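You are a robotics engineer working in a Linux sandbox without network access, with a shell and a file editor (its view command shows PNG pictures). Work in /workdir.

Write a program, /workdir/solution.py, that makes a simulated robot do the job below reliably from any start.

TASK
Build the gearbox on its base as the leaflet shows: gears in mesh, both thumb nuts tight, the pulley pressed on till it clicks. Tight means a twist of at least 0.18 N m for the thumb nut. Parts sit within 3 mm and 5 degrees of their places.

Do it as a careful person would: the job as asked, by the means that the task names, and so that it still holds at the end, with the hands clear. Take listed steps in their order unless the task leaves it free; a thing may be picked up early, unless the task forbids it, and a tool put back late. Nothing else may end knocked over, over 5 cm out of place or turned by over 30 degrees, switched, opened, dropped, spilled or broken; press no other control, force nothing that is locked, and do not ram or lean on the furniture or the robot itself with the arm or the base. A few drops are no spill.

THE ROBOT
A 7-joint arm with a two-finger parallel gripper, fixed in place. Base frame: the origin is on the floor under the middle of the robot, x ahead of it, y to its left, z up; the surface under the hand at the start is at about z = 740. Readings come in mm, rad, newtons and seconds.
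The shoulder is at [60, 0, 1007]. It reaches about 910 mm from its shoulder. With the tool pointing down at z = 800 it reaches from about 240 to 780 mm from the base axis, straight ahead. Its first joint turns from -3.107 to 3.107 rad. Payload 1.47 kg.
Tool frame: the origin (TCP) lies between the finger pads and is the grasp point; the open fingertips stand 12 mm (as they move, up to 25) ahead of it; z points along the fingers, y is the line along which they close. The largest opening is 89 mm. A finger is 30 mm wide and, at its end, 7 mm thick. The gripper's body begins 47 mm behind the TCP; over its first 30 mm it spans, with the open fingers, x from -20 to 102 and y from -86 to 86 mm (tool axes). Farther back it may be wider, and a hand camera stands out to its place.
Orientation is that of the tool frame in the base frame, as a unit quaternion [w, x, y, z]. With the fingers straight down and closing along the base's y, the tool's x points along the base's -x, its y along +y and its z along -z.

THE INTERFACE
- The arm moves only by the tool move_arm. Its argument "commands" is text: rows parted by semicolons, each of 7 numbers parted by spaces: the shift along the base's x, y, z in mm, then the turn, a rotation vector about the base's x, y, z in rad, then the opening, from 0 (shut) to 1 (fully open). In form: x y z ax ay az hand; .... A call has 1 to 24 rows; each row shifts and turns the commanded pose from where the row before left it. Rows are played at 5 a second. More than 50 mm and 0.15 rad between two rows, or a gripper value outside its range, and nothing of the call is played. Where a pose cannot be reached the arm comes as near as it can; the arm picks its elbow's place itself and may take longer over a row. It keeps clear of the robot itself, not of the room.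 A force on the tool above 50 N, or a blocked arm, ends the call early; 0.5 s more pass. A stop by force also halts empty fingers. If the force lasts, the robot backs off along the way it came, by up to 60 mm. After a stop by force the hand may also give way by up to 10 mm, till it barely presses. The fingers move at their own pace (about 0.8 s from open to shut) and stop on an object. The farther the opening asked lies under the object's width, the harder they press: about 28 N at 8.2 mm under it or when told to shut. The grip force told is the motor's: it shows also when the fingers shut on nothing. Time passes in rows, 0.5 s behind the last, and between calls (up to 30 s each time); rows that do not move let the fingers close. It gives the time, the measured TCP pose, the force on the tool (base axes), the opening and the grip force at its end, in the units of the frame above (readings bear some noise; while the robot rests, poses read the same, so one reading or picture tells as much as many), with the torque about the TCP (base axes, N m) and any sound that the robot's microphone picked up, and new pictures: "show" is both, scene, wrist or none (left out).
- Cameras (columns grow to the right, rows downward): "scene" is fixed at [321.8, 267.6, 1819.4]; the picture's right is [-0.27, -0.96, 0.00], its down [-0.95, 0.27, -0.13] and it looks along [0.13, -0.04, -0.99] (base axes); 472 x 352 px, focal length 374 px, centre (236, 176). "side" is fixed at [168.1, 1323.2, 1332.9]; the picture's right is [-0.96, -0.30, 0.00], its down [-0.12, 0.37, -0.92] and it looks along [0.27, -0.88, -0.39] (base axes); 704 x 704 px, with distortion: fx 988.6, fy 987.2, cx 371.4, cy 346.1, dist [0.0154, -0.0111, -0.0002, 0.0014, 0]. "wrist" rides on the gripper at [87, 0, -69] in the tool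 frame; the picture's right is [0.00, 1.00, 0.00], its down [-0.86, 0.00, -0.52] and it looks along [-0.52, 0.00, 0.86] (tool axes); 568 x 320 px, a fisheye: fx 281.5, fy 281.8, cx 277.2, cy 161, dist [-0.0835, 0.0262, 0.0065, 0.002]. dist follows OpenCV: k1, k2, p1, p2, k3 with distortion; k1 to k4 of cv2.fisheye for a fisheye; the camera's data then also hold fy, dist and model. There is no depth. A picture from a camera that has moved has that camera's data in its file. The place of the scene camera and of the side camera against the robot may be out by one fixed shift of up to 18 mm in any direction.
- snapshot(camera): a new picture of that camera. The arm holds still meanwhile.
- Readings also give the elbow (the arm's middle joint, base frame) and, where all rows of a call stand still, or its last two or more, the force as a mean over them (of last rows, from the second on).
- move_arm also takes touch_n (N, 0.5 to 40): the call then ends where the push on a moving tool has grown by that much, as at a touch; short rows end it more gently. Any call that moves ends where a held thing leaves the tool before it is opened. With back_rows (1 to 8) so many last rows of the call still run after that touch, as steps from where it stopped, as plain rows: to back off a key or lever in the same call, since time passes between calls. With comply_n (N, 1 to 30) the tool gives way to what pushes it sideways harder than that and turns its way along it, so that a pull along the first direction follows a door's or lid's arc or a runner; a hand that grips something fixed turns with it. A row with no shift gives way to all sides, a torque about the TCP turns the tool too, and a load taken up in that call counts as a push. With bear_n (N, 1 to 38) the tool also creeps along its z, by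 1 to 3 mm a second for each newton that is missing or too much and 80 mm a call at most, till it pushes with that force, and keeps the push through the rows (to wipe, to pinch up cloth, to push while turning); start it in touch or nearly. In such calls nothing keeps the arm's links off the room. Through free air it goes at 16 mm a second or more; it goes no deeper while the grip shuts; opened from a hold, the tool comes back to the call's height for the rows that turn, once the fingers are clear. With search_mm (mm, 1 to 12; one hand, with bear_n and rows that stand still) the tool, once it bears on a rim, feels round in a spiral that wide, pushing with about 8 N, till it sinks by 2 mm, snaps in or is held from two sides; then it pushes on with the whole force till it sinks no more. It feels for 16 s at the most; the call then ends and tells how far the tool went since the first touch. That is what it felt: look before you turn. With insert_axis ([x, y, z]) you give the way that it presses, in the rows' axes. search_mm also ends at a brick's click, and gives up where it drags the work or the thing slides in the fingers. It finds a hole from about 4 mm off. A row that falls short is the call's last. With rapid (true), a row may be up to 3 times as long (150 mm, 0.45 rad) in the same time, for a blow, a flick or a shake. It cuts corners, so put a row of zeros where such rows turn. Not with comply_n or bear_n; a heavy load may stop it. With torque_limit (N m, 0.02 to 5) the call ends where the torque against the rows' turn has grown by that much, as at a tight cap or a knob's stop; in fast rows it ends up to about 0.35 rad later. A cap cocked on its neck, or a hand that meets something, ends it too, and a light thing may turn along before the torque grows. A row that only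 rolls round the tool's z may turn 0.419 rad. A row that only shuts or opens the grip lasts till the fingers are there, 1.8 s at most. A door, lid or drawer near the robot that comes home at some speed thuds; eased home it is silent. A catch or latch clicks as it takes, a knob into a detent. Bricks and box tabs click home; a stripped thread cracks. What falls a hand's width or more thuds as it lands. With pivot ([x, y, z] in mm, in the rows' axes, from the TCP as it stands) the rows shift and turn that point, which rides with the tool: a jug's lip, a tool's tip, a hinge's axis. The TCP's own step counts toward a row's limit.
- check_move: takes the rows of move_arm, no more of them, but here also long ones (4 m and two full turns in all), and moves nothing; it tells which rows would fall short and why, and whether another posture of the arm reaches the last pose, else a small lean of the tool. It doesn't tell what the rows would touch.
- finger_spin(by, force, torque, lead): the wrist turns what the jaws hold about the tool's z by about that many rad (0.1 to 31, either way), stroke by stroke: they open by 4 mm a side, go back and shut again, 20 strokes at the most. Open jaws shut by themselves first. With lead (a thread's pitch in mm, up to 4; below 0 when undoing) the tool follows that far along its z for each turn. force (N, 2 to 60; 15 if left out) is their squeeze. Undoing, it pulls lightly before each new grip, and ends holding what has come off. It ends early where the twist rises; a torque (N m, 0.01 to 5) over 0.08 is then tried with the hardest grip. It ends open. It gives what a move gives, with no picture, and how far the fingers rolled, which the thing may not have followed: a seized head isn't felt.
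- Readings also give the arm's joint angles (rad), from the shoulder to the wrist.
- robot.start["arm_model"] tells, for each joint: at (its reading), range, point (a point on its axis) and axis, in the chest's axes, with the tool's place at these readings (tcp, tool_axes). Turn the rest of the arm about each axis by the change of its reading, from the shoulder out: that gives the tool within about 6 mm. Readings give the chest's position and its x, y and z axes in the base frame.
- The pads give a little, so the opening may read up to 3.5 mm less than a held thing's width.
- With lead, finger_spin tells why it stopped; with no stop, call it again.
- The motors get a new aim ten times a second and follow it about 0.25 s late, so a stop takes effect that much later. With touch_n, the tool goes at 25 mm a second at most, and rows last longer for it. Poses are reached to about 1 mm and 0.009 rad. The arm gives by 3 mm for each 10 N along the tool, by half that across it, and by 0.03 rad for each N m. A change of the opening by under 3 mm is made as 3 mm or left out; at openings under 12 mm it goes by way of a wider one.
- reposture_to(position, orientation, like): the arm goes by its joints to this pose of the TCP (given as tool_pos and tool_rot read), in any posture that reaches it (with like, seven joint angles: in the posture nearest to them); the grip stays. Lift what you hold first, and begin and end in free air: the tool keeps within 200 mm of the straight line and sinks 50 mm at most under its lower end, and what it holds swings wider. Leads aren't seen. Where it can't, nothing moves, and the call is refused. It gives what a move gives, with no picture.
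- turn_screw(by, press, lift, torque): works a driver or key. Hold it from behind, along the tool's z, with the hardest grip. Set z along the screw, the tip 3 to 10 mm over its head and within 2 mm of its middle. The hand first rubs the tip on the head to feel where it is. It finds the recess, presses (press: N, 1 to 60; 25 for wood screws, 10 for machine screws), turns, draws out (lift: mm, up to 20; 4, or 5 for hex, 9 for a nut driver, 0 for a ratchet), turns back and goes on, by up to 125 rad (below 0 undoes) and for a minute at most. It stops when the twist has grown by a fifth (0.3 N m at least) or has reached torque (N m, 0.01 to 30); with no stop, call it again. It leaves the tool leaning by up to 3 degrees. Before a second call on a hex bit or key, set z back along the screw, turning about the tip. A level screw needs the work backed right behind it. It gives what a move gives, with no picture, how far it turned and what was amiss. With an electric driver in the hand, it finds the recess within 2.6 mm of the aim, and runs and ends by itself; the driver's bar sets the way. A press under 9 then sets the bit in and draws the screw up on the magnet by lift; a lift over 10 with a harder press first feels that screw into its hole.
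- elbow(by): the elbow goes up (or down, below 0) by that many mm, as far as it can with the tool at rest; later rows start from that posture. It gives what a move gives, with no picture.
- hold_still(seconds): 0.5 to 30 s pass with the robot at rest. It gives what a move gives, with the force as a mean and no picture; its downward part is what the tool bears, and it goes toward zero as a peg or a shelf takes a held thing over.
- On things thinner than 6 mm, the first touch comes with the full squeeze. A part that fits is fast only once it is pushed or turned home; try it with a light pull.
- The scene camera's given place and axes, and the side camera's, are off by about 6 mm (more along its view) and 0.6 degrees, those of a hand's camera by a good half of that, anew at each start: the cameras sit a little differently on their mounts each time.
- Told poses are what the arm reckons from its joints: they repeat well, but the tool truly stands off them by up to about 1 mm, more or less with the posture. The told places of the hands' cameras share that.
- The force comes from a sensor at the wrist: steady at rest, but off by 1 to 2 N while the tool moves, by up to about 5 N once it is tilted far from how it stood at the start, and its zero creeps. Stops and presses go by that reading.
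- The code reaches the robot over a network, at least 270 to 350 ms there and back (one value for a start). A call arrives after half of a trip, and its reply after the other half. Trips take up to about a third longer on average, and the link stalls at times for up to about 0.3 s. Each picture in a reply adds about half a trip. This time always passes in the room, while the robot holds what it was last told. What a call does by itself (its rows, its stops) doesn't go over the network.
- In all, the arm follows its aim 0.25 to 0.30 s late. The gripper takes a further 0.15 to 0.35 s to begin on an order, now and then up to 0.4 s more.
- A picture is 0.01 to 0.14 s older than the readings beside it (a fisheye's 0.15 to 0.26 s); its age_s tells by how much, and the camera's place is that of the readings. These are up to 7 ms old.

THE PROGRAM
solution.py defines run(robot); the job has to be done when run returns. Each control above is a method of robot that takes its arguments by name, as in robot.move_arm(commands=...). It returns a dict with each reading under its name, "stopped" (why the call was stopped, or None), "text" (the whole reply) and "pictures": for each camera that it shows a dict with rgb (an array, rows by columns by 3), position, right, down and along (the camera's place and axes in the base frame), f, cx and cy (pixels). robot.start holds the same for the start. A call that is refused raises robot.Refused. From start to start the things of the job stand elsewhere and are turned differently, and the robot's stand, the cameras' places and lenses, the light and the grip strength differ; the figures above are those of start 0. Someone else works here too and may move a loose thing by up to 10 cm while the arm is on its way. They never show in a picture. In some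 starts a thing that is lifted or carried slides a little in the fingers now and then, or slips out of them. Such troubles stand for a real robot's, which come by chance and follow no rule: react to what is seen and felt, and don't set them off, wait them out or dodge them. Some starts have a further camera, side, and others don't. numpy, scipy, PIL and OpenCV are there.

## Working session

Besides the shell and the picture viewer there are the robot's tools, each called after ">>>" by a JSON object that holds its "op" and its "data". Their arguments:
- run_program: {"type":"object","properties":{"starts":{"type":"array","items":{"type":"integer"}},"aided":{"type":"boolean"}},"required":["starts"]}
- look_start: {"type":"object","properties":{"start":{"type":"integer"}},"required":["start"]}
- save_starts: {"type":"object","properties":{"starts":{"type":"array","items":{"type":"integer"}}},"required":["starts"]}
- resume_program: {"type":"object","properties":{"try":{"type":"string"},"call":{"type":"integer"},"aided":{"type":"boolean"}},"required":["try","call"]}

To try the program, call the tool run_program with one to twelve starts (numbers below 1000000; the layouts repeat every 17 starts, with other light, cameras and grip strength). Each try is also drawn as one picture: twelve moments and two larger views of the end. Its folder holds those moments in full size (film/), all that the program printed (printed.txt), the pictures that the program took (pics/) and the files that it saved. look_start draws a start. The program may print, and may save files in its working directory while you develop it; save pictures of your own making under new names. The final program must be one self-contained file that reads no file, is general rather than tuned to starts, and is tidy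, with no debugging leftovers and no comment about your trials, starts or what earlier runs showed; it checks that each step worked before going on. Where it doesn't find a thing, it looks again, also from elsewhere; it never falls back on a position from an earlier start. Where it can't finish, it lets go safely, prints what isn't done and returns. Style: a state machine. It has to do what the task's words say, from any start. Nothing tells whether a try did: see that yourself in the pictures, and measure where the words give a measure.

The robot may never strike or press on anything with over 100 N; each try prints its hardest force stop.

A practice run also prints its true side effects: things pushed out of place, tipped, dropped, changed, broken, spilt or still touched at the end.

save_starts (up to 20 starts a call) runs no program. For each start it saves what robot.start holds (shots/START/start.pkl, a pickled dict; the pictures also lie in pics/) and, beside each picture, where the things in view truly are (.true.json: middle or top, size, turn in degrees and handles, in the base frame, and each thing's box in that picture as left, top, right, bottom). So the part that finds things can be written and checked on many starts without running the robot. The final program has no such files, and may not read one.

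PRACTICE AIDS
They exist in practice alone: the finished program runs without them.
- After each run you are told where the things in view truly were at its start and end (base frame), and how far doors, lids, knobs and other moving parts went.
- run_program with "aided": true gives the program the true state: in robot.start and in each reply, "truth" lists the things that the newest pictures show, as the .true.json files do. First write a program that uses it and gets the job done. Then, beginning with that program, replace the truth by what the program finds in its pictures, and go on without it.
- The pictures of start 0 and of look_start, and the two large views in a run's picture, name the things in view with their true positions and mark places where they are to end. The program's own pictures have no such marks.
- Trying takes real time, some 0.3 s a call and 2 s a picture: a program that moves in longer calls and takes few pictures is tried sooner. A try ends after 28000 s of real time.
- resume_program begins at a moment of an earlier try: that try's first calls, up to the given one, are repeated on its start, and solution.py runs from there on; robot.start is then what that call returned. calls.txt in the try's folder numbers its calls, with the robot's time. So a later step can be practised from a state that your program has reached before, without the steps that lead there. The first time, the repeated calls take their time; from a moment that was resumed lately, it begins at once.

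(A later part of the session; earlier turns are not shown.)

```bash
cd /workdir && cat src/p5_arm.py src/p6_plan.py
```

```text
# ---------------------------------------------------------------- moving the arm

SHOULDER = vec(60, 0, 1007)
UPPER_ARM, FOREARM, FOREARM_KINK = 297.7, 351.2, 12.75 * DEG
WRIST_OFFSET, TOOL_LENGTH = 76.0, 247.0


class Dropped(Exception):
    """The part has left the fingers."""


class Bumped(Exception):
    """The arm was stopped where the way should have been free."""


def azimuth(point):
    return bearing_of(point - SHOULDER)


def heading_of(pose):
    """The tool's heading, counted so that the last joint stays away from its ends."""
    outward = azimuth(pose.p)
    return outward + wrap(bearing_of(swing(pose.axis, -UP) @ pose.R[:, 0]) - outward)


def wrist_posture(p, R):
    """For tool poses and a raised elbow: the wrist's place from the shoulder and its three angles."""
    x, y, z = np.moveaxis(R, -1, 0)
    flange = p - TOOL_LENGTH * z - SHOULDER
    forearm = unit(flange * (1, 1, 0))
    for _ in range(6):
        offset = unit(forearm - z * dot(forearm, z)[..., None])
        wrist = flange - WRIST_OFFSET * offset
        span, outward = norm(wrist)[..., None], unit(wrist * (1, 1, 0))
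        fold = np.arccos(np.clip((FOREARM ** 2 + span ** 2 - UPPER_ARM ** 2) / (2 * FOREARM * span), -1, 1))
        slope = np.arcsin(wrist[..., 2:] / span) - fold - FOREARM_KINK
        forearm = np.cos(slope) * outward + np.sin(slope) * UP
    side = np.cross(UP, outward)
    return (wrist, np.arctan2(dot(z, side), dot(z, np.cross(side, forearm))), np.arccos(np.clip(dot(forearm, z), -1, 1)),
            np.arctan2(-dot(offset, y), dot(offset, x)))


def strain(p, R):
    """How awkward tool poses are: 0 when easy, infinite when out of reach or near a flip of the wrist."""
    wrist, twist, bend, roll = wrist_posture(p, R)
    excess = np.maximum([(norm(wrist) - 605) / 27, (280 - norm(wrist)) / 55, (abs(twist) / DEG - 50) / 35,
                         (42 - bend / DEG) / 18, (abs(roll) / DEG - 110) / 35], 0)
    return np.where(excess.max(0) < 1, np.sum(excess ** 2, 0), math.inf)


class Arm:
    """Turns goal poses into rows, and keeps track of the pose that the motors were last told."""

    def __init__(self, robot):
        self.robot, self.mount = robot, NOMINAL_MOUNT
        self.load_width, self.sounds = None, []
        self.adopt(robot.start)

    def note(self, reply):
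        self.reply = reply
        self.pose = Frame(vec(*reply["tool_pos"]), Rotation.from_quat(np.roll(reply["tool_rot"], -1)).as_matrix())
        self.opening = float(reply["opening"])
        self.force, self.twist = vec(*reply["contact_force"]), reply["torque"][2]
        self.sounds += [reply["heard"]] if reply.get("heard") else []

    def adopt(self, reply):
        """Takes over from wherever one of the robot's own motions has left the arm."""
        self.note(reply)
        self.aim, self.grip, self.heading = self.pose, self.opening, azimuth(self.pose.p) - reply["joint angles"][6]
        self.resync()

    def view(self):
        reply = self.reply if self.reply.get("pictures") else self.robot.snapshot(camera="wrist")
        picture = reply["pictures"]["wrist"]
        axes = Rotation.from_matrix(np.column_stack([picture[k] for k in ("right", "down", "along")])).as_matrix()
        return View(picture, Frame(self.pose.p, axes @ NOMINAL_MOUNT.R.T), self.opening, self.mount)

    def path(self, goals, step=40.0):
        """Poses, with their headings, at most one row apart from the aim through the goals."""
        poses = [(self.aim, self.heading)]
        for goal in goals:
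            start, heading = poses[-1]
            a = np.r_[start.p, rotvec(swing(-UP, start.axis)), heading]
            b = np.r_[goal.p, rotvec(swing(-UP, goal.axis)), heading_of(goal)]
            count = max(1, math.ceil(norm((b - a)[:3]) / step), math.ceil((norm((b - a)[3:6]) + abs(b - a)[6]) / 0.14))
            for x in np.linspace(a, b, count + 1)[1:]:
                poses.append((Frame(x[:3], rot(x[3:6]) @ tool_axes(x[6])), x[6]))
        return poses

    def rows(self, poses):
        grip = float(np.clip(self.grip / FULL_OPENING, 0, 1))
        return "; ".join(" ".join(f"{v:.5f}" for v in (*(b.p - a.p), *rotvec(b.R @ a.R.T), grip))
                         for (a, _), (b, _) in zip(poses, poses[1:]))

    def move(self, *goals, grip=None, step=40.0, rest=0, look=False, **options):
        """Goes through the goals; with a force option, tells whether it got to the end without a stop."""
        self.grip = self.grip if grip is None else grip
        poses = self.path(goals, step)
        poses += poses[-1:] * max(rest, 2 * look, not goals)
        for first in range(0, len(poses) - 1, 24):
            leg = poses[first:first + 25]
            show = "wrist" if look and first + 25 >= len(poses) else "none"
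            self.note(self.robot.move_arm(commands=self.rows(leg), show=show, **options))
            self.aim, self.heading = leg[-1]
            shortfall = norm(self.pose.p - self.aim.p)
            stopped = self.reply["stopped"] or shortfall > 20
            if stopped or norm(self.force) < 4:
                self.resync(1.0 if stopped or shortfall > 2 else 0.3)
            if self.load_width and self.opening < self.load_width - 3:
                raise Dropped
            if stopped and not options:
                raise Bumped
            if stopped:
                return False
        return True

    def resync(self, gain=1.0):
        self.aim = self.aim.moved(gain * (self.pose.p - self.aim.p), gain * rotvec(self.pose.R @ self.aim.R.T))
        self.heading += wrap(heading_of(self.aim) - self.heading)

    def is_twisted(self):
        joints = self.reply["joint angles"]
        return abs(joints[2]) > 0.7 or abs(joints[4]) > 1.6 or joints[5] < 0

    def straighten(self):
        """Brings the elbow up and the wrist to its plain posture; the tool has to be high in free air."""
        with contextlib.suppress(self.robot.Refused):
            self.adopt(self.robot.elbow(by=300))
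            if self.is_twisted():
                wrist, *angles = wrist_posture(self.pose.p, self.pose.R)
                like = [azimuth(wrist + SHOULDER), 0.0, 0.0, 1.5, *map(float, angles)]
                self.adopt(self.robot.reposture_to(position=list(self.reply["tool_pos"]), orientation=list(self.reply["tool_rot"]), like=like))
                self.adopt(self.robot.elbow(by=300))


# ---------------------------------------------------------------- planning grips and ways

VIEW_HEIGHT = 235.0
SPINS = np.array([rot(UP * angle * DEG) for angle in range(0, 360, 10)])
PICK_ROOMS = ((5.0, 5, 0.0), (3.0, 3, 0.8), (2.0, 1, 3.0))  # play inside the fingers, margin around them, cost
PLACE_ROOMS = ((4.0, 4, 0.0), (2.5, 2, 0.8))


def box_skin(box, spacing):
    points = grid(*(np.linspace(low, high, 1 + math.ceil((high - low) / s)) for low, high, s in zip(*box, spacing)))
    return points[np.any((points == box[0]) | (points == box[1]), 1)]


BODY = np.vstack([box_skin(box, (13, 13, 25)) for box in (
    ((-25, -52, -83), (25, 52, -47)), ((-37, -52, -152), (37, 52, -83)), ((-55, -18, -119), (-37, 18, -83)),
    ((75, -13, -100), (108, 13, -68)), ((37, -6, -122), (75, 6, -92)))]
    + [circle(radius, z, spacing=14)[0] for radius, z in ((53, -175), (60, -200), (75, -230), (75, -260), (75, -290))])


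@lru_cache(maxsize=64)
def finger_points(opening):
    boxes = finger_boxes(opening)
    points = np.vstack([box_skin(box, (5.4, 7, 10)) for box in boxes[:2]] + [box_skin(box, (10, 9, 16)) for box in boxes[2:]])
    return np.vstack([points, points * (1, -1, 1)])


def headroom(terrain, p, R, opening, margin):
    """How far tool poses could sink before the hand comes too close to something."""
    fingers, body = (p[..., None, :] + points @ np.swapaxes(R, -1, -2) for points in (finger_points(opening), BODY))
    return np.minimum(terrain.gaps(fingers, margin).min(-1) - 1.2, terrain.gaps(body, 8).min(-1) - 4)


@dataclass(eq=False)
class Grip:
    """A way to hold a part: its pose in the tool frame and its width between the pads."""
    held: Frame
    width: float
    cost: float = 0.0


@dataclass(eq=False)
class Goal:
    """A pose that a part has or is to have; it may be let go up to `drop` above it."""
    pose: Frame
    easy_tilt: float
    rooms: tuple = PLACE_ROOMS
    cost: float = 0.0
    drop: float = 0.0
    final: bool = False
    snags: tuple = ()  # tool poses that have failed

    def tilt_cost(self, tilt):
        return tilt / self.easy_tilt * (0.4 + 0.8 * tilt / self.easy_tilt)


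@dataclass(eq=False)
class Reach:
    """A tool pose that has a gripped part at a goal, and the opening that there is room for."""
    goal: Goal
    tool: Frame
    opening: float
    drop: float
    cost: float


def contact(band, held, width):
    """The points, 0.5 mm apart, where a band's axis runs between the pads well clear of their edges."""
    line = held.out(grid((-2, 2), [0], np.arange(band.low + 0.25, band.high, 0.5))).reshape(2, -1, 3)
    return line.mean(0)[np.all((abs(line[..., 0]) < 15) & (abs(tip_reach(width) - 18 - line[..., 2]) < 18), 0)]


@lru_cache(maxsize=None)
def grips_for(kind):
    """The firm grips on a part's bands, with the fingers at any slant to its axis, and from end to end."""
    grips = {}
    slants = [sign * s * DEG for s in (0, 10, 20, 30, 45, 60, 75, 90, 105, 120, 135, 150, 165, 180) for sign in (1, -1)]
    for band in (b for b in kind.bands if b.high - b.low >= 6):
        width, length = 2 * band.radius, band.high - band.low
        wider = kind.skin[(norm(kind.skin[:, :2]) > band.radius + 0.3) & (kind is not PLATE)]
        anchors = np.linspace(band.low + 3, band.high - 3, math.ceil(length / 7))
        for slant, anchor, x, depth in itertools.product(slants, anchors, (0, -6, 6, -11, 11), (1.5, 3, 4.5, 6, 9)):
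            R = rot(Y * (math.pi + slant))
            held = Frame(vec(x, 0, tip_reach(width) - depth) - anchor * R[:, 2], R)
            line, others = contact(band, held, width), held.out(wider)
            fouled = np.any((abs(others[:, 1]) > band.radius) & (abs(others[:, 0]) < 17.5) & (others[:, 2] < tip_reach(width) + 1.2))
            if len(line) >= 7 and not fouled and held.out(kind.skin)[:, 2].min() > -30:
                cost = 16 / min(len(line), 44) + 0.7 * (line[:, 0].mean() / 10) ** 2 + 0.3 / (tip_reach(width) - line[:, 2].min())
                grips[(round(slant / DEG) % 360, *np.round(held.p))] = Grip(held, width, cost)
    if kind is PLATE:
        return [Grip(grip.held @ Frame(ORIGIN, across), grip.width, grip.cost) for grip in grips.values() for across in SPINS[9::18]]
    endwise = (Frame(vec(x, kind.height / 2, tip_reach(kind.height) - 2.5), rot(X * math.pi / 2)) for x in (0, -11, 11))
    return list(grips.values()) + [Grip(held, kind.height, 4.0) for held in endwise]


def best_reach(kind, grip, goal, terrain, limit=math.inf):
    """The cheapest turn about the part's axis that has the hand clear of everything; None if over the limit."""
    R = goal.pose.R @ (SPINS[:1] if kind is PLATE else SPINS) @ grip.held.R.T
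    p = goal.pose.p - R @ grip.held.p
    tilt, roll = np.arccos(np.clip(-R[:, 2, 2], -1, 1)), np.arcsin(np.clip(R[:, 2, 1], -1, 1))
    cost = goal.cost + np.where(tilt < 70 * DEG, goal.tilt_cost(tilt) + (roll / 0.45) ** 2, math.inf) + 0.02 * (1 - R[:, 1, 0])
    if goal.final:
        cost += 0.6 * (R[:, :, 1] @ goal.pose.R[:, 1]) ** 2
    for snag in goal.snags:
        cost += 2.5 * np.exp(-(norm(p - snag.p) / 30) ** 2 - (norm(np.cross(R[:, :, 1], snag.R[:, 1])) / 0.35) ** 2
                             - (norm(R[:, :, 2] - snag.axis) / 0.7) ** 2)
    if cost.min() < limit:
        cost += strain(p, R)
    best = None
    for play, margin, squeeze in goal.rooms:
        turns = np.flatnonzero(cost + squeeze < limit)
        if len(turns):
            opening = min(grip.width + 2 * play, FULL_OPENING)
            spare = headroom(terrain, p[turns] + R[turns, :, 2] * max(0, tip_reach(grip.width) - tip_reach(opening)), R[turns], opening, margin)
            drop = np.maximum(-spare, 0)
            tightness = 0.2 * np.sqrt(np.maximum(1.5 - spare, 0)) + 0.25 * np.clip(1 - spare / 14, 0, 1)
            total = np.where(drop <= goal.drop, cost[turns] + squeeze + tightness, math.inf)
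            i = total.argmin()
            if total[i] < limit:
                best, limit = Reach(goal, Frame(p[turns[i]], R[turns[i]]), opening, drop[i], total[i]), total[i]
    return best


def best_place(kind, grip, goals, terrain, limit=math.inf):
    best = None
    for goal in goals:
        if least_cost(grip, goal) < limit:
            best = best_reach(kind, grip, goal, terrain, limit) or best
            limit = best.cost if best else limit
    return best


def least_cost(grip, goal):
    return goal.cost + goal.tilt_cost(abs(goal.pose.tilt + grip.held.tilt - math.pi))


@dataclass(eq=False)
class Plan:
    part: Part
    grip: Grip
    pick: Reach
    place: Reach
    cost: float


def plan_transfer(part, goals, terrain, snags):
    """The cheapest way to pick the part up and bring it to one of the goals, or None."""
    start = Goal(part.pose, 35 * DEG, PICK_ROOMS, snags=snags)
    best, limit = None, 30.0
    ranked = [(grip.cost + least_cost(grip, start), min(least_cost(grip, goal) for goal in goals), grip) for grip in grips_for(part.kind)]
    for before, after, grip in sorted(ranked, key=lambda entry: entry[0] + entry[1]):
        if before + after > limit - 0.05:
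            break
        pick = best_reach(part.kind, grip, start, terrain, limit - grip.cost - after)
        place = pick and best_place(part.kind, grip, goals, terrain, limit - grip.cost - pick.cost)
        if place:
            limit = grip.cost + pick.cost + place.cost
            best = Plan(part, grip, pick, place, limit)
    return best


def resting_goals(part, spots):
    """Poses in which to leave a part at these spots for a better grip: upright or nearly, or else lying."""
    kind = part.kind
    toppling = math.atan2(kind.bands[0].radius, kind.middle[2])
    tilts = [(0.0, 5.0)] * (toppling > 0.2) + [(min(0.55 * toppling, 0.5), 5.5)] * (toppling > 0.5) + [(math.pi / 2, 11.0)]
    goals = []
    for spot, (tilt, cost) in itertools.product(spots, tilts[:1] if kind is PLATE else tilts):
        for direction in np.arange(8 if tilt else 1) * math.pi / 4:
            R = rot(tilt * compass(direction))
            pose = Frame(spot - (R @ kind.middle) * (1, 1, 0) - UP * (kind.skin @ R[2]).min(), R)
            goals += [Goal(way, 45 * DEG, cost=cost) for way in both_ways(kind, pose)]
    return goals


def both_ways(kind, pose):
    return [pose, upended(kind, pose)] if kind.either_way and kind is not PLATE and pose.tilt < 1.5 else [pose]


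def viewpoint(terrain, spot, heading):
    """A tool pose close to this heading with the camera over the spot, or as near to it as there is room."""
    options = grid(np.arange(0, 301, 30), np.arange(-180, 180, 15) * DEG, vec(20, 35) * DEG)
    R = np.array([tool_axes(heading + turn, pitch) for _, turn, pitch in options])
    p = vec(*spot[:2], TABLE_Z + VIEW_HEIGHT) + np.outer(options[:, 0], unit(vec(480 - spot[0], -spot[1], 0))) - R @ NOMINAL_MOUNT.p
    cost = abs(options) @ (1 / 25, 1, 2) + strain(p, R) + 100 * (headroom(terrain, p, R, FULL_OPENING, 8) < 8)
    return Frame(p[cost.argmin()], R[cost.argmin()])


def way_over(terrain, arm, goal, cloud, floor):
    """Poses that take these points of the tool frame straight up, over everything and down to the goal."""
    level = [pose for pose, _ in arm.path([Frame(vec(*goal.p[:2], arm.aim.p[2]), goal.R)], 30)]
    points = np.array([pose.out(cloud) for pose in level])
    rise = np.maximum(15 - terrain.gaps(points, 20), floor - points[..., 2]).max(1)
    rise = np.maximum.reduce([rise, np.r_[0, rise[:-1]], np.r_[rise[1:], goal.p[2] - arm.aim.p[2]]])
    rise = np.minimum(np.maximum.accumulate(rise), np.maximum.accumulate(rise[::-1])[::-1])
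    way = [pose.moved(UP * up) for pose, up in zip(level, rise)]
    return way[:1] * int(rise[0] > 5) + way + way[-1:] * int(way[-1].p[2] > goal.p[2] + 5) + [goal]
```

```bash
cd /workdir && cat src/p4_bench.py; cat dev/det0.py dev/plan0.py dev/tr.py dev/spy.py dev/load.py dev/show.py
```

```text
# ---------------------------------------------------------------- what is known of the bench

class Terrain:
    """The height of everything on the bench, also grown sideways by several margins."""

    def __init__(self, area, ground, solids):
        self.area, self.heights = area, np.full(area.shape, TABLE_Z, np.float32)
        for solid in sorted(solids, key=lambda points: points[:, 2].max()):
            area.cover(self.heights, solid, solid[:, 2].max())
        self.heights = np.maximum(self.heights, ground)
        self.grown = {}

    def gaps(self, points, margin):
        """How far each point is above the highest thing within `margin` of it."""
        if margin not in self.grown:
            self.grown[margin] = cv2.dilate(self.heights, disc(margin))
        return points[..., 2] - self.area.read(self.grown[margin], points)


class Bench:
    """The gearbox, the loose parts and the things that the hand has to keep off."""

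    def __init__(self, base):
        self.base, self.gearbox = base, Gearbox()
        self.loose = []
        self.area = Map(base.p, 420, 700, 1.0)
        self.ground = np.full(self.area.shape, TABLE_Z, np.float32)
        self.boards, self.hints, self.cloths, self.leaflet, self.edge = [], [], [], None, None

    @property
    def built(self):
        return [Part(part.kind, self.base @ part.pose) for part in self.gearbox.parts]

    def terrain(self, without=None):
        solids = self.boards + self.cloths + [self.base.out(solid) for solid in self.gearbox.solids]
        return Terrain(self.area, self.ground, solids + [s for part in self.loose if part is not without for s in part.solids])

    def over_base(self, points, margin):
        return np.any(np.all(abs(self.base.into(points))[..., :2] < vec(28, 93) + margin, -1))

    def levels_at(self, spot):
        """The heights that a part may rest at: the gearbox has ledges all the way up."""
        return np.r_[LEVELS, self.base.p[2] + np.arange(9, 82, 9)] if self.over_base(spot, 25) else LEVELS

    def is_covered(self, part):
        top = part.skin[:, 2].max()
        return any(np.any((norm((other.skin - part.centre)[:, :2]) < min(part.kind.radius, 28)) & (other.skin[:, 2] > top - 2))
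                   for other in self.loose if other is not part and other.centre[2] > part.centre[2])

    def roomy_spots(self, terrain):
        """Two spots of bare bench near the base that have much room around them."""
        clear = np.zeros(self.area.shape, np.uint8)
        self.area.cover(clear, self.edge, 1)
        room = cv2.distanceTransform(clear * (terrain.heights < TABLE_Z + 1), cv2.DIST_L2, 3)
        cells = grid(np.arange(-200, 151, 10), np.arange(-400, 401, 10), [0]) + (*self.base.p[:2], TABLE_Z)
        merit = np.minimum(self.area.read(room, cells), 70) - 0.1 * norm(cells - self.base.out((-60, 0, 0)))
        first = cells[merit.argmax()]
        return first, cells[np.argmax(merit - 100 * (norm(cells - first) < 70))]

    def chart(self, views):
        """Finds the boards, the leaflet, the cloths and the bench's edge in views of the whole bench."""
        area = Map(self.area.corner + (420, 700), 420, 700, 4.0)
        bench, white, red, teal = (area.share(views, colour, TABLE_Z) for colour in ("bench", "white", "red", "teal"))
        brown = area.share(views, "board", TABLE_Z + BOARD_HEIGHT)
        wood = cv2.morphologyEx((bench + brown > 0.3).astype(np.uint8), cv2.MORPH_OPEN, disc(2))
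        self.edge = cv2.boxPoints(cv2.minAreaRect(max(patches_of(wood), key=cv2.contourArea)))[:, ::-1] * area.cell + area.corner
        self.chart_boards(views, area, brown)

        cloth = cv2.morphologyEx((red + teal > 0.4).astype(np.uint8), cv2.MORPH_CLOSE, disc(2))
        self.cloths = [np.vstack([np.c_[patch[:, 0, ::-1] * area.cell + area.corner, np.full(len(patch), TABLE_Z + z)] for z in (0, 40)])
                       for patch in patches_of(cv2.dilate(cv2.erode(cloth, disc(7)), disc(9)))]

        pose, contrast = area.match([(white, 0, 60, -210, 210)], np.arange(-45, 45, 1.5) * DEG, TABLE_Z)
        if contrast > 0.12:
            self.leaflet = pose
            x, y, _ = pose.into(self.area.at(TABLE_Z)).T
            self.ground.flat = TABLE_Z + np.clip(2 * (x + 20), 0, 285) * (abs(y) < 220)

    def chart_boards(self, views, area, brown):
        self.boards, self.hints = [], []
        pale = area.share(views, "bench", TABLE_Z + 23) - area.share(views, "board", TABLE_Z + 23)
        brown = cv2.morphologyEx((brown > 0.4).astype(np.float32), cv2.MORPH_CLOSE, disc(5))
        for _ in range(2):
            pose, contrast = area.match([(brown, -120, 120, -100, 100)], np.arange(-45, 45, 2) * DEG, TABLE_Z + BOARD_HEIGHT)
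            if contrast < 0.2:
                return
            near, shifts = nearest_views(views, pose.p, 6), grid(np.arange(-40, 41, 2), np.arange(-40, 41, 2), [0])
            pose, _ = max((sweep(BOARD, pose.moved(turn=UP * turn * DEG), near, shifts) for turn in range(-5, 6)), key=lambda fit: fit[1])
            pose, _ = fit_pose(BOARD, pose, near, SLIDING)
            area.cover(brown, pose.out(BOARD.slab * 1.1), 0)
            racked = area.read(pale, pose.out(grid((85, 99), np.arange(-80, 81, 5), [0]))).mean() > -0.1
            self.boards += [pose.out(solid) for solid in [BOARD.slab] + (BOARD.rack if racked else BOARD.rails)]
            for peg, place in () if racked else BOARD.pegs:
                found, _ = sweep(peg, pose @ place, best_views(views, pose.out(place.p)), shifts[norm(shifts) < 25] / 2)
                self.boards += Part(peg, found).solids
            self.hints += list(pose.out(BOARD.rack_holes if racked else BOARD.standoff_pegs))

    def explain_known(self, views, parts):
        for solid, colour in self.gearbox.coloured:
            explain(views, [self.base.out(solid)], colour)
        for part in parts + self.built:
            explain(views, part.solids, part.kind.colour)
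        explain(views, self.cloths, "green")
        if self.leaflet:
            tiles = grid(np.arange(0, 300, 50), np.arange(-212, 212, 53), [0])
            explain(views, [self.leaflet.out((tile + grid((0, 50), (0, 53), [0])) @ rot(Y * LEAFLET_SLOPE)) for tile in tiles], "green")

    def missing(self, kinds):
        return list((Counter(kinds) - Counter(part.kind for part in self.loose)).elements())

    def take_stock(self, views, kinds, centre, half_x, half_y, least):
        """Checks the loose parts around the centre and looks for those of `kinds` that are missing."""
        for part in [part for part in self.loose if np.all(abs(part.centre - centre)[:2] < (half_x - 15, half_y - 15))]:
            if refine(part.kind, part.pose, best_views(views, part.centre)).score < max(LIKELY, 0.7 * part.score):
                self.loose.remove(part)
        self.explain_known(views, self.loose)
        clear = np.zeros(self.area.shape, np.uint8)
        self.area.cover(clear, self.edge, 1)
        area, hints = Map(centre, half_x, half_y, 3.0), [hint for hint in self.hints if not any(part.contains(hint) for part in self.loose)]
        self.loose += find_parts(views, area, self.area.read((clear > 0) & (self.ground < TABLE_Z + 20), area.xy), self.missing(kinds),
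                                 hints, self.levels_at, least)
from load import *
from multiprocessing import Pool
KINDS=[BEARING]*6+[PINION,PLAIN_SHAFT,HEX_SHAFT,WIDE_SPACER,NARROW_SPACER,DOUBLE_GEAR,OUTPUT_GEAR,STANDOFF,STANDOFF,PLATE,NUT,NUT,PULLEY]
def job(st):
    cv2.setNumThreads(1)
    b,V=survey(st);w=wood_colour(V);t=time.time();o=[]
    for v in V: name_colours(v,w)
    B=Bench(b);B.chart(V);t1=time.time()
    B.take_stock(V,KINDS,b.p,260,500);T=truth(st);miss=list(KINDS)
    for p in B.loose:
        miss.remove(p.kind)
        m=sorted([x for x in T if x['name']==p.kind.name],key=lambda x:norm(p.centre-x['centre']))
        e=norm(p.centre-m[0]['centre']) if m else 0; tl=round(p.pose.tilt/DEG)
        o.append(p.kind.name.split()[-1 if p.kind in (BEARING,PLATE,NUT,STANDOFF) else 0][:4]+' %.2f'%p.score+(f' ERR{e:.0f}' if e>2.5 else '')+(f" T{tl}/{m[0]['tilt'] if m else '?'}" if tl>3 or m and m[0]['tilt']>3 else ''))
    s=.7;im=ortho(V,b.p,751,300,520,s)
    for col,S in (((255,0,0),B.boards+B.cloths+([B.leaflet.out(grid((0,5),(-210,210),[0]))] if B.leaflet else [])+[np.c_[B.edge,np.zeros(4)]]),((0,255,0),[x for p in B.loose for x in p.solids])):
        for x in S: cv2.polylines(im,[cv2.convexHull(np.round(((x-b.p)[:,1::-1]+(520,300))*s).astype(np.int32))],True,col,1)
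    pickle.dump(dict(base=(b.p,b.R),ground=B.ground,edge=B.edge,boards=B.boards+B.cloths,loose=[(p.kind.name,p.pose.p,p.pose.R) for p in B.loose]),open(f'/tmp/bench{st}.pkl','wb'))
    return f'== {st} t={t1-t:.0f}+{time.time()-t1:.0f} MISSING {[k.name for k in miss]} {[(d.kind.name,round(float(d.score),2)) for d in B.doubts[:3]]}\n  '+', '.join(o),im[::-1,::-1]
if __name__=='__main__':
    S=list(map(int,sys.argv[1:])) or [17,18,19,3,5,7,8,9,10,11,12,33]
    R=Pool(2).map(job,S,1)
    for r in R: print(r[0])
    mosaic([r[1] for r in R[:6]],2,1,'/workdir/view/a.png',S)
    if len(R)>6: mosaic([r[1] for r in R[6:12]],2,1,'/workdir/view/b.png',S[6:])
from load import *
from multiprocessing import Pool
def job(st):
    cv2.setNumThreads(1)
    D=pickle.load(open(f'/tmp/bench{st}.pkl','rb'))
    B=Bench(Frame(D['base'][0]));B.ground=D['ground'];B.boards=D['boards'];B.edge=D['edge']
    for n,p,R in D['loose']:
        q=Part(BYNAME[n],Frame(p,R))
        if q.pose.tilt<.2 and q.kind is not PLATE: q.pose=Frame(vec(*q.centre[:2],B.area.read(B.terrain().heights,p) if not is_slender(q.kind) else 751 if p[2]>746 else 740))
        B.loose.append(q)
    b=Builder.__new__(Builder);b.bench=B;b.todo=list(STEPS);o=[];t0=time.time()
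    while b.todo:
        b.terrain=B.terrain();k=b.step.kind
        P=list(filter(None,[b.plan_for(p) for p in B.loose if p.kind is k and not B.is_covered(p)]))
        if P:
            p=min(P,key=lambda p:p.cost);B.loose.remove(p.part)
            if p.cost>2.2 or len(sys.argv)>1: o.append(f"  {k.name[:9]} T{p.part.pose.tilt/DEG:.0f} c{p.cost:.1f} g{p.grip.cost:.1f} w{p.grip.width} held{p.grip.held.p} sl{180-p.grip.held.tilt/DEG:.0f} pick h{heading_of(p.pick.tool)/DEG:.0f} t{180-p.pick.tool.tilt/DEG:.0f} o{p.pick.opening} place {p.place.goal.final} h{heading_of(p.place.tool)/DEG:.0f} o{p.place.opening} d{p.place.drop:.1f}")
        else: o.append('  NONE '+k.name)
        b.advance()
    return f'== {st} {time.time()-t0:.0f}s\n'+'\n'.join(o)
if __name__=='__main__':
    for r in Pool(2).map(job,list(map(int,sys.argv[1:])) or [17,18,19,3,5,7,8,9,10,11,12,33],1): print(r)
import sys,glob,re
# tr.py run start [from_step to_step] : condensed trace
f=glob.glob('/workdir/runs/%03d_start%s/trace.txt'%(int(sys.argv[1]),sys.argv[2]))[0]
a,b=(int(sys.argv[3]),int(sys.argv[4])) if len(sys.argv)>4 else (0,99)
skip=set(sys.argv[5].split(',')) if len(sys.argv)>5 else {'carry','release','advance'}
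run=0
for l in open(f):
    w=l.split()
    try: s=int(w[2])
    except: print(l.rstrip()[:200]); continue
    if not a<=s<=b: continue
    if w[3] in('insert','jiggle'):
        run+=1
        if run>5 and ('JIGGLE' in l or 'INSERT' in l): continue
    else:
        if run>5: print('   ...',run,'insert/jiggle')
        run=0
    if w[3] in skip and 'EXC' not in l and '{' not in l: continue
    print(re.sub(r' +',' ',l.rstrip())[:260])


LOG = []


class Spy:
    def __init__(self, robot):
        self._r, self.start, self.Refused = robot, robot.start, robot.Refused
        self.tag = ""

    def __getattr__(self, name):
        def call(**kw):
            r = getattr(self._r, name)(**kw)
            LOG.append(dict(r, call=name, kw=kw, tag=self.tag))
            return r
        return call


_run = main if "main" in globals() else run


def run(robot):
    import pickle
    try:
        _run(Spy(robot))
    finally:
        for r in LOG:
            for p in (r.get("pictures") or {}).values():
                p["png"] = cv2.imencode(".png", np.asarray(p.pop("rgb")))[1]
        pickle.dump(LOG, open("log.pkl", "wb"))
import sys,glob,pickle,time,json
sys.path.insert(0,'/workdir/dev')
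from mosaic import mosaic
exec(compile(''.join(open(f).read() for f in sorted(glob.glob('/workdir/src/p*.py'))),'SRC','exec'))
np.set_printoptions(precision=2,suppress=True,linewidth=200)
def mkview(r,mount=NOMINAL_MOUNT):
    p=r['pictures']['wrist']
    C=Rotation.from_matrix(np.array([p['right'],p['down'],p['along']]).T).as_matrix()
    return View(p,Frame(vec(*r['tool_pos']),C@NOMINAL_MOUNT.R.T),r['opening'],mount)
def overlay(v,sets,centre=None,h=60,s=3):
    im=np.clip(v.image,0,255).astype(np.uint8)[...,::-1].copy()
    if centre is None: o=np.zeros(2); 
    else:
        c=np.round(v.project(vec(*centre))).astype(int); c=np.clip(c,-100,700);o=c-h
        im=cv2.copyMakeBorder(im,400,600,400,400,cv2.BORDER_CONSTANT)[o[1]+400:o[1]+400+2*h,o[0]+400:o[0]+400+2*h]
    im=cv2.resize(im,None,fx=s,fy=s,interpolation=cv2.INTER_CUBIC)
    for k,P in enumerate(sets):
        if len(P):
            for q in (v.project(P)-o+.5)*s-.5:
                if abs(q).max()<5000: cv2.circle(im,(int(round(q[0])),int(round(q[1]))),1 if s>2 else 0,[(0,255,0),(255,0,255),(255,255,0)][k%3],-1)
    return im
def loadlog(n,st=None):
    d=glob.glob('/workdir/runs/%03d_*'%n+('' if st is None else 'start%d'%st))[0]
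    L=pickle.load(open(d+'/log.pkl','rb'))
    for r in L:
        for p in (r.get('pictures') or {}).values():
            if 'png' in p: p['rgb']=cv2.imdecode(p.pop('png'),-1)
    return L
def haspic(r): return 'wrist' in (r.get('pictures') or {})

SURVEYS=[(4,17),(4,18),(4,19)]+[(5,s) for s in (3,4,5,7,8,9,10,11,12,33)]
def truth(st):
    seen={}
    for c in ['scene','wrist','side']:
        for t in json.load(open(f'/workdir/shots/{st%17}/pics/000_{c}.true.json'))['things']: seen[(t['name'],tuple(t['centre']))]=t
    return list(seen.values())
def survey(st):
    n=dict((s,n) for n,s in SURVEYS)[st];c=pickle.load(open('/workdir/dev/cal.pkl','rb'))[st]
    return Frame(*c[:2]),[mkview(r,Frame(*c[2:])) for r in loadlog(n,st) if r['tag']=='survey' and haspic(r)]
BYNAME={k.name:k for k in (BEARING,PINION,PLAIN_SHAFT,HEX_SHAFT,WIDE_SPACER,NARROW_SPACER,DOUBLE_GEAR,OUTPUT_GEAR,STANDOFF,NUT,PULLEY,PLATE)}
def ortho(V,c,z,hx,hy,s=1):
    P=grid(np.arange(-hx,hx,1/s)+c[0],np.arange(-hy,hy,1/s)+c[1],[z]).reshape(int(2*hx*s),int(2*hy*s),3)
    out=np.zeros(P.shape,np.float32);best=np.full(P.shape[:2],1e9)
    for v in V:
        d=norm((P-v.camera.p)[...,:2]);k=v.sees(P)&(d<best);out[k]=v.sample(v.project(P))[k];best[k]=d[k]
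    return np.clip(out,0,255).astype(np.uint8)[...,::-1].copy()
def snaps(n,st): return pickle.load(open('/workdir/runs/%03d_start%d/snap.pkl'%(n,st),'rb'))
def state_views(L,S,k):
    """views taken in the k-th state"""
    s=S[k]; e=S[k+1]['n'] if k+1<len(S) else len(L)
    return [name_colours(mkview(r,Frame(*s['mount'])),s['wood']) for r in L[s['n']:e] if haspic(r)]
def bench_at(L,S,k):
    s=S[k]; b=Bench(Frame(*S[1]['base'])); b.chart(state_views(L,S,1)); b.base=Frame(*s['base'])
    b.loose=[Part(BYNAME[n],Frame(p,R)) for n,p,R in s['loose']]
    b.gearbox.parts=[Part(t.kind,Frame(vec(0,t.y,t.seat-DRIVEN_HOME.get(t.kind,0)))) for t in STEPS[:s['step']]]
    return b
def at(S,n,name=None): return next(k for k,s in enumerate(S) if s['n']>=n and name in (None,s['name']))
from load import *
# show.py run start from to [cols scale]
n,st,a,b=map(int,sys.argv[1:5]);L=loadlog(n,st)
cols=int(sys.argv[5]) if len(sys.argv)>5 else 3;sc=float(sys.argv[6]) if len(sys.argv)>6 else 0.8
I=[(i,r) for i,r in enumerate(L) if a<=i<=b and haspic(r)]
mosaic([r['pictures']['wrist']['rgb'][...,::-1].copy() for i,r in I],cols,sc,'/workdir/view/a.png',[f"{i} {r['tag']}" for i,r in I])
```

```bash
cd /workdir && cat src/p3_vision.py
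```

```text
# ---------------------------------------------------------------- colours and maps

WOOD = vec(220, 200, 150)


def wood_colour(views):
    """How the bench looks to this camera in this light."""
    pixels = np.vstack([v.smooth[v.free][::7] for v in views]) + 6
    red, blue = np.log(pixels[:, 0] / pixels[:, 1]), np.log(pixels[:, 2] / pixels[:, 1])
    woody = (abs(red - 0.08) < 0.11) & (abs(blue + 0.27) < 0.15) & (pixels[:, 1] > np.median(pixels[:, 1]))
    return np.median(pixels[woody], 0) - 6 if woody.any() else WOOD


def patches_of(mask):
    return cv2.findContours(mask.astype(np.uint8), cv2.RETR_EXTERNAL, cv2.CHAIN_APPROX_SIMPLE)[0]


def filled(mask, convex):
    """The mask without specks and with its small patches made solid."""
    mask = cv2.morphologyEx(cv2.medianBlur(mask.astype(np.uint8), 3), cv2.MORPH_CLOSE, disc(2))
    for patch in patches_of(mask):
        hull = cv2.convexHull(patch)
        if cv2.contourArea(hull) < 6000:
            cv2.drawContours(mask, [hull if convex else patch], 0, 1, cv2.FILLED)
    return mask > 0


def name_colours(view, wood):
    """Gives the view one mask for each colour of the kit."""
    r, g, b = np.moveaxis(view.smooth * (WOOD / wood).astype(np.float32) + 6, -1, 0)
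    warm, yellow, value = np.log(r / g), np.log(g / b), np.maximum(np.maximum(r, g), b)
    bench = (abs(warm - 0.3 * yellow) < 0.07) & (abs(yellow - 0.28) < 0.17)
    board = (abs(warm - 0.26) < 0.09) & (abs(yellow - 0.08 - 1.3 * warm) < 0.1)
    level = np.r_[value[bench & view.free & (value > 70)], 1.45 * value[board & view.free & (value > 70)], 220]
    value = value / np.median(level)
    neutral = (abs(warm) < 0.065) & (abs(yellow - 0.03) < 0.13)
    masks = {
        "red": (warm > 0.22) & (warm > 1.5 * yellow + 0.06) & (value > 0.12),
        "orange": (warm > 0.35) & (yellow > 0.75 * warm) & (yellow < 2.7 * warm) & (value > np.where(warm > 0.7, 0.3, 0.6)),
        "gold": ((yellow > 2.1 * warm + 0.3) | ((yellow > 1) & (yellow > 2 * warm))) & (warm > -0.1) & (warm < 0.75) & (value > 0.25),
        "green": (warm < -0.12) & (yellow > 0.25) & (value > 0.1),
        "blue": (warm < -0.25) & (yellow < -0.12) & (value > 0.15),
        "white": neutral & (value > 0.55),
        "steel": neutral & (value > 0.3),
        "black": ((value < 0.3) & (abs(warm - 0.2) < 0.35)) | (neutral & (value < 0.6)),
    }
    view.colours = {name: filled(mask & view.free, name in ("red", "green", "gold")) for name, mask in masks.items()}
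    view.unexplained = {name: mask.copy() for name, mask in view.colours.items()}
    view.colours.update(bench=bench & (value > 0.35), board=board & (value > 0.3), teal=(warm < -0.2) & (abs(yellow) < 0.25))
    return view


class Map:
    """A level grid of square cells around a centre; layers over it are indexed by x, then y."""

    def __init__(self, centre, half_x, half_y, cell):
        self.cell, self.corner = cell, vec(centre[0] - half_x, centre[1] - half_y)
        xs, ys = np.arange(0, 2 * half_x + 1, cell), np.arange(0, 2 * half_y + 1, cell)
        self.shape, self.xy = (len(xs), len(ys)), grid(xs, ys) + self.corner

    def at(self, z):
        return np.c_[self.xy, np.broadcast_to(z, len(self.xy))]

    def share(self, views, colour, z):
        """For each cell, were it at height z, the share of the views that show it in this colour."""
        cells = self.at(z)
        votes, total = np.zeros((2, len(cells)))
        for view in views:
            pixels = view.project(cells)
            weight = view.lookup(view.free, pixels) * (250 / norm(cells - view.camera.p)) ** 4
            votes += weight * view.lookup(view.colours[colour], pixels)
            total += weight
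        return (votes / (total + 1e-6)).reshape(self.shape).astype(np.float32)

    def read(self, layer, points):
        index = np.clip(np.round((points[..., :2] - self.corner) / self.cell).astype(int), 0, np.array(self.shape) - 1)
        return layer[index[..., 0], index[..., 1]]

    def cover(self, layer, points, value):
        """Sets the cells under the convex hull of the points."""
        index = np.round((points[:, :2] - self.corner) / self.cell * 16).astype(np.int32)
        cv2.fillConvexPoly(layer, cv2.convexHull(index[:, ::-1].copy()), float(value), shift=4)

    def match(self, patches, yaws, z):
        """The pose at which the patches (layer, x0, x1, y0, y1) stand out most from their rims, and by how much."""
        half = int(max(norm(vec(*patch[2::2])) for patch in patches) / self.cell) + 10
        cells = grid(*[np.arange(-half, half + 1) * self.cell] * 2, [0])
        best, best_contrast = None, -math.inf
        for yaw in yaws:
            x, y, _ = (cells @ rot(UP * yaw)).T.reshape(3, 2 * half + 1, -1)
            contrast = 0
            for layer, x0, x1, y0, y1 in patches:
                beyond = np.max([x0 - x, x - x1, y0 - y, y - y1], 0)
                inside = np.clip(0.5 - beyond / self.cell, 0, 1)
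                rim = (beyond < 15) - inside
                contrast += cv2.filter2D(layer, -1, inside / inside.sum() - rim / rim.sum()) / len(patches)
            if contrast.max() > best_contrast:
                best, best_contrast = Frame(vec(*self.xy[contrast.argmax()], z), rot(UP * yaw)), contrast.max()
        return best, best_contrast


# ---------------------------------------------------------------- finding the base and calibrating

SLIDING = freedoms([5 * X, 5 * Y], [0.1 * UP])
RISING = freedoms([5 * UP])
TUMBLING = freedoms([5 * X, 5 * Y, 5 * UP], [0.5 * X, 0.5 * Y, 0.5 * UP])


def find_base(views):
    """The rough pose of the blue deck that has a yellow label beside it, if the views show it."""
    area, z = Map(views[0].camera.p, 330, 450, 3.0), TABLE_Z + BASE_HEIGHT
    patches = [(area.share(views, "blue", z), -28, 28, -93, 93), (area.share(views, "gold", z - 12), -44, -30, -100, 100)]
    pose, contrast = area.match(patches, np.arange(0, 360, 3) * DEG, z)
    label = pose.out(grid((-41, -37, -33), np.arange(-90, 91, 5), [0]))
    return pose if contrast > 0.35 and area.read(patches[1][0], label).mean() > 0.25 else None


def calibrate(views, base):
    """Fits the bare base's pose and the camera's seat on the hand to pictures from several sides."""
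    mount = NOMINAL_MOUNT
    for blur in (14, 12, 10, 8, 6, 5, 4, 3, 2, 1.5, 1, 0.8, 0.8):
        rows, offsets, weights = [np.zeros((1, 12))], [0.0], [0.0]
        for view in views:
            view.camera = view.tool @ mount
            points, tangents = visible_outline(Gearbox(), base, view)
            if len(points):
                sensitivity, offset, weight = match_edges(view, points, tangents, blur)
                rows.append(np.hstack([sensitivity, np.cross(points - base.p, sensitivity), -sensitivity @ view.tool.R,
                                       -np.cross(points - view.camera.p, sensitivity) @ view.tool.R]))
                offsets.append(offset)
                weights.append(weight)
        rows, offsets, weights = np.vstack(rows), np.hstack(offsets), np.hstack(weights)
        damping = np.diag(vec(1, 1, 10, 1e6, 1e6, 1e3, 1, 1, 1, 1e6, 1e6, 1e6) * (blur ** 2 if blur > 2 else 0.001))
        step = np.linalg.solve(rows.T * weights @ rows + damping, rows.T @ (weights * offsets))
        base, mount = base.moved(step[:3], step[3:6]), mount.moved(step[6:9], step[9:])
    return base, mount, weights.mean()


# ---------------------------------------------------------------- finding loose parts

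SURE, PROBABLE, LIKELY = 0.56, 0.45, 0.36
LEVELS = TABLE_Z + vec(0, BOARD_HEIGHT, BASE_HEIGHT)
FROM_NEAR, FROM_AFAR = (2.2, 1.5, 1.5, 1, 0.8, 0.8), (6, 5, 4, 3, 2.2, 1.5, 1, 0.8, 0.8)


def nearest_views(views, point, count):
    return sorted(views, key=lambda view: norm(view.camera.p - point))[:count]


def best_views(views, point):
    return nearest_views([view for view in views if view.sees(point)], point, 4)


def explain(views, solids, colour):
    """Takes a known thing out of the search for parts of any colour that it could be mistaken for."""
    neutral = ["white", "steel", "black"]
    alike = [colour] if colour == "blue" else neutral if colour in neutral else neutral + ["red", "orange", "gold", colour]
    for view in views:
        elsewhere = ~view.silhouette([s for s in solids if view.camera.into(s)[:, 2].min() > 20], grow=3)
        for name in alike:
            view.unexplained[name] &= elsewhere


class Volume:
    """The space over an area's clear cells, with the pixel that each view shows each of its cells in."""
    levels = TABLE_Z + np.arange(4, 112, 4)

    def __init__(self, views, area, clear):
        self.area, self.sights = area, []
        for view in views:
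            near = np.flatnonzero(clear & (norm(area.xy - view.camera.p[:2]) < 1.15 * (view.camera.p[2] - TABLE_Z) + 30))
            numbers = np.arange(view.free.size, dtype=np.int32).reshape(view.size) * view.free
            pixels = [view.lookup(numbers, view.project(area.at(z)[near])) for z in self.levels]
            self.sights.append((view, near, np.array(pixels)))

    def spots(self, colour, size):
        """Places where the views agree on an unexplained patch of this colour and size, clearest first."""
        total, count = np.zeros((2, len(self.levels), len(self.area.xy)), np.float32)
        for view, near, pixels in self.sights:
            sigma = 0.3 * size * view.focal[0] / (view.camera.p[2] - TABLE_Z)
            patch = cv2.GaussianBlur(view.unexplained[colour].astype(np.float32), (0, 0), sigma)
            around = cv2.blur(patch, (2 * int(5 * sigma) + 1,) * 2)
            total[:, near] += np.sqrt(np.maximum(patch - 0.6 * around, 0)).ravel()[pixels] * (pixels > 0)
            count[:, near] += pixels > 0
        agreed = total / (np.maximum(count, 2) + 0.3)
        strength = agreed.max(0).reshape(self.area.shape)
        peaks = np.flatnonzero((strength >= cv2.dilate(strength, disc(0.6 * size / self.area.cell))) & (strength > 0.2))
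        return [vec(*self.area.xy[i], self.levels[agreed[:, i].argmax()]) for i in sorted(peaks, key=lambda i: -strength.flat[i])]


def colour_match(kind, pose, views):
    """How well the part's colour fills its silhouette without spilling over it, from 0 to 1."""
    inside = area = spilt = 0
    for view in views:
        body = view.silhouette([pose.out(solid) for solid in kind.paint])
        near, far = (cv2.dilate(body.view(np.uint8), np.ones((width, width), np.uint8)) for width in (5, 13))
        body &= ~view.silhouette([pose.out(solid) for solid in kind.unpainted])
        inside += np.count_nonzero(body & view.colours[kind.colour])
        spilt += np.count_nonzero((far > near) & view.unexplained[kind.colour])
        area += np.count_nonzero(body & view.free)
    expected = 0.85 if kind.colour != "steel" else 0.15 if abs(pose.axis[2]) > 0.7 else 0.5
    return min(1.0, inside / (expected * area + spilt + 1))


def fit_part(kind, pose, views, freedom, blurs=FROM_NEAR):
    """The part fitted from a first guess, scored by its edges and its colour."""
    pose, edges = fit_pose(kind, pose, views, freedom, blurs)
    part = Part(kind, upended(kind, pose) if kind.either_way and pose.axis[2] < 0 else pose)
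    mirrors_bench, sunk = kind is STANDOFF and abs(pose.axis[2]) < 0.7, part.skin[:, 2].min() < TABLE_Z - 4
    part.score = edges / (0.75 if mirrors_bench else kind.clarity) * (0.3 + 0.7 * colour_match(kind, pose, views)) / (1 + sunk)
    return part


def upended(kind, pose):
    return pose @ Frame(UP * kind.height, rot(Y * math.pi))


def best_of(parts):
    return max(filter(None, parts), key=lambda part: part.score, default=None)


def is_slender(kind):
    return kind.height > 3 * kind.radius


def refine(kind, pose, views, blurs=FROM_NEAR):
    """The part fitted freely, or standing square on a level surface if that fits about as well."""
    free = fit_part(kind, pose, views, TUMBLING, blurs)
    level = LEVELS[np.argmin(abs(LEVELS - free.pose.p[2]))]
    misfit = max(free.pose.tilt / (20 * DEG), abs(level - free.pose.p[2]) / 5)
    if kind is PLATE or misfit > 1:
        return free
    square = fit_part(kind, Frame(vec(*free.pose.out(UP * kind.height)[:2], level)), views, SLIDING)
    return Part(kind, square.pose, max(square.score, free.score)) if square.score > (0.74 + 0.14 * misfit) * free.score else free


def fit_resting(kind, spot, views, levels, axes, tries):
    """The best fit of a part that rests with one of these axes at one of these levels and has its colour at the spot."""
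    guesses = []
    for axis, level in itertools.product(axes, levels):
        R = swing(UP, axis)
        heights = (kind.skin - kind.heart) @ R[2]
        if level - 10 < spot[2] < level + np.ptp(heights) + 14:
            z = level - heights.min()
            evenly_coloured = is_slender(kind) and not kind.unpainted
            place = spot if evenly_coloured and axis[2] > 0.7 else np.mean([v.on_level(v.project(spot), z) for v in views], 0)
            along = 30 if evenly_coloured and axis[2] < 0.7 else 12
            shifts = grid(np.arange(-along, along + 1, 1.5), np.arange(-12, 13, 1.5), [0]) @ rot(-UP * bearing_of(axis))
            guesses.append(sweep(kind, Frame(vec(*place[:2], z) - R @ kind.heart, R), views, shifts))
    return best_of(refine(kind, pose, views) for pose, _ in sorted(guesses, key=lambda guess: -guess[1])[:tries])


def fit_upright(kind, spot, views, levels):
    return fit_resting(kind, spot, views, levels, [UP], 2)


def fit_any_way(kind, spot, views, levels):
    tilts, turns = ((68, 80, 90, 100, 112), 36) if is_slender(kind) else ((20, 40, 60, 90, 120, 150), 12)
    axes = [-UP] + [math.sin(t * DEG) * compass(a) + math.cos(t * DEG) * UP for t in tilts for a in np.arange(turns) * 2 * math.pi / turns]
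    return best_of([fit_upright(kind, spot, views, levels),
                    fit_resting(kind, spot, views, levels, [axis for axis in axes if axis[2] > -0.01 or not kind.either_way], 10)])


def find_again(part, views):
    """The part as new views show it, or None if it is no longer about where it was."""
    kind, spot, levels = part.kind, part.pose.out(part.kind.heart), np.r_[LEVELS, part.skin[:, 2].min()]
    fit = refine(kind, part.pose, views)
    for search in (fit_upright, fit_any_way) if kind is not PLATE else ():
        if fit.score < SURE or fit.pose.tilt > 0.01:
            fit = best_of([fit, search(kind, spot, views, levels)])
    return fit if fit.score > LIKELY else None


def find_plate(views, area):
    """The best fit of the plate to the blue that is not yet explained."""
    for view in views:
        view.colours["spare blue"] = view.unexplained["blue"]
    fits = []
    for z in TABLE_Z + vec(3, 21):
        pose, contrast = area.match([(area.share(views, "spare blue", z + 5), -28, 28, -93, 93)], np.arange(-90, 90, 3) * DEG, z)
        if contrast > 0.3:
            near = nearest_views(views, pose.p, 4)
            fits.append(fit_part(PLATE, pose, near, TUMBLING * (1, 1, 1, 0.1, 0.1, 0.2), FROM_AFAR))
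    return best_of(fits)


def find_parts(views, area, clear, wanted, hints, levels_at, least_score):
    """Looks for the wanted kinds of part over the area's clear cells; the hints are likely places for shafts."""
    wanted, found = list(wanted), []
    volume = Volume(views, area, clear)

    def accept(fits, least):
        for part in sorted(filter(None, fits), key=lambda fit: -fit.score):
            if part.kind in wanted and part.score > least and not any(part.contains(p.centre) or p.contains(part.centre) for p in found):
                wanted.remove(part.kind)
                found.append(part)
                explain(views, part.solids, part.kind.colour)

    def fits_of(kind, fit):
        spots = volume.spots(kind.colour, 1.8 * kind.paint_radius)[:wanted.count(kind) + 5]
        if fit is fit_upright and is_slender(kind):
            spots = [hint + kind.heart for hint in hints] + spots + (volume.spots("black", 2 * kind.bore)[:8] if kind.bore else [])
        sure = []
        for spot in spots:
            near = best_views(views, spot)
            if len(near) > 1 and (fit is fit_upright or len(sure) < wanted.count(kind)) and not any(p.contains(spot) for p in sure):
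                part = fit(kind, spot, near, levels_at(spot))
                sure += [part] if part and part.score > SURE else []
                yield part

    if PLATE in wanted:
        accept([find_plate(views, area)], LIKELY)
    for colour in ("orange", "red", "green", "gold", "white", "black", "steel"):
        fits = []
        for fit, least in ((fit_upright, SURE), (fit_any_way, least_score)):
            fits += [part for kind in dict.fromkeys(wanted) if kind.colour == colour for part in fits_of(kind, fit)]
            accept(fits, least)
    return found


def tooth_phase(band, pose, views):
    """The compass direction of one of an upright gear's teeth."""
    angles = np.arange(band.teeth * 16) * 2 * math.pi / (band.teeth * 16)
    wave = 0
    for view in views:
        radii = vec(band.root - 1.5, band.root + 1.5, band.root + 2.3, band.root + 3.1)
        pixels = view.project(pose.out(UP * band.high) + radii[:, None, None] * compass(angles))
        colours = view.sample(pixels)
        likeness = -norm(colours[1:] - colours[0]).mean(0).reshape(band.teeth, -1)
        likeness = (likeness - likeness.mean(1, keepdims=True)) / (likeness.std(1, keepdims=True) + 8)
        seen = view.lookup(view.free, pixels).all(0).reshape(band.teeth, -1).all(1)
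        wave += np.sum(likeness[seen] * np.exp(1j * band.teeth * angles[:16]))
    return np.angle(wave) / band.teeth
```

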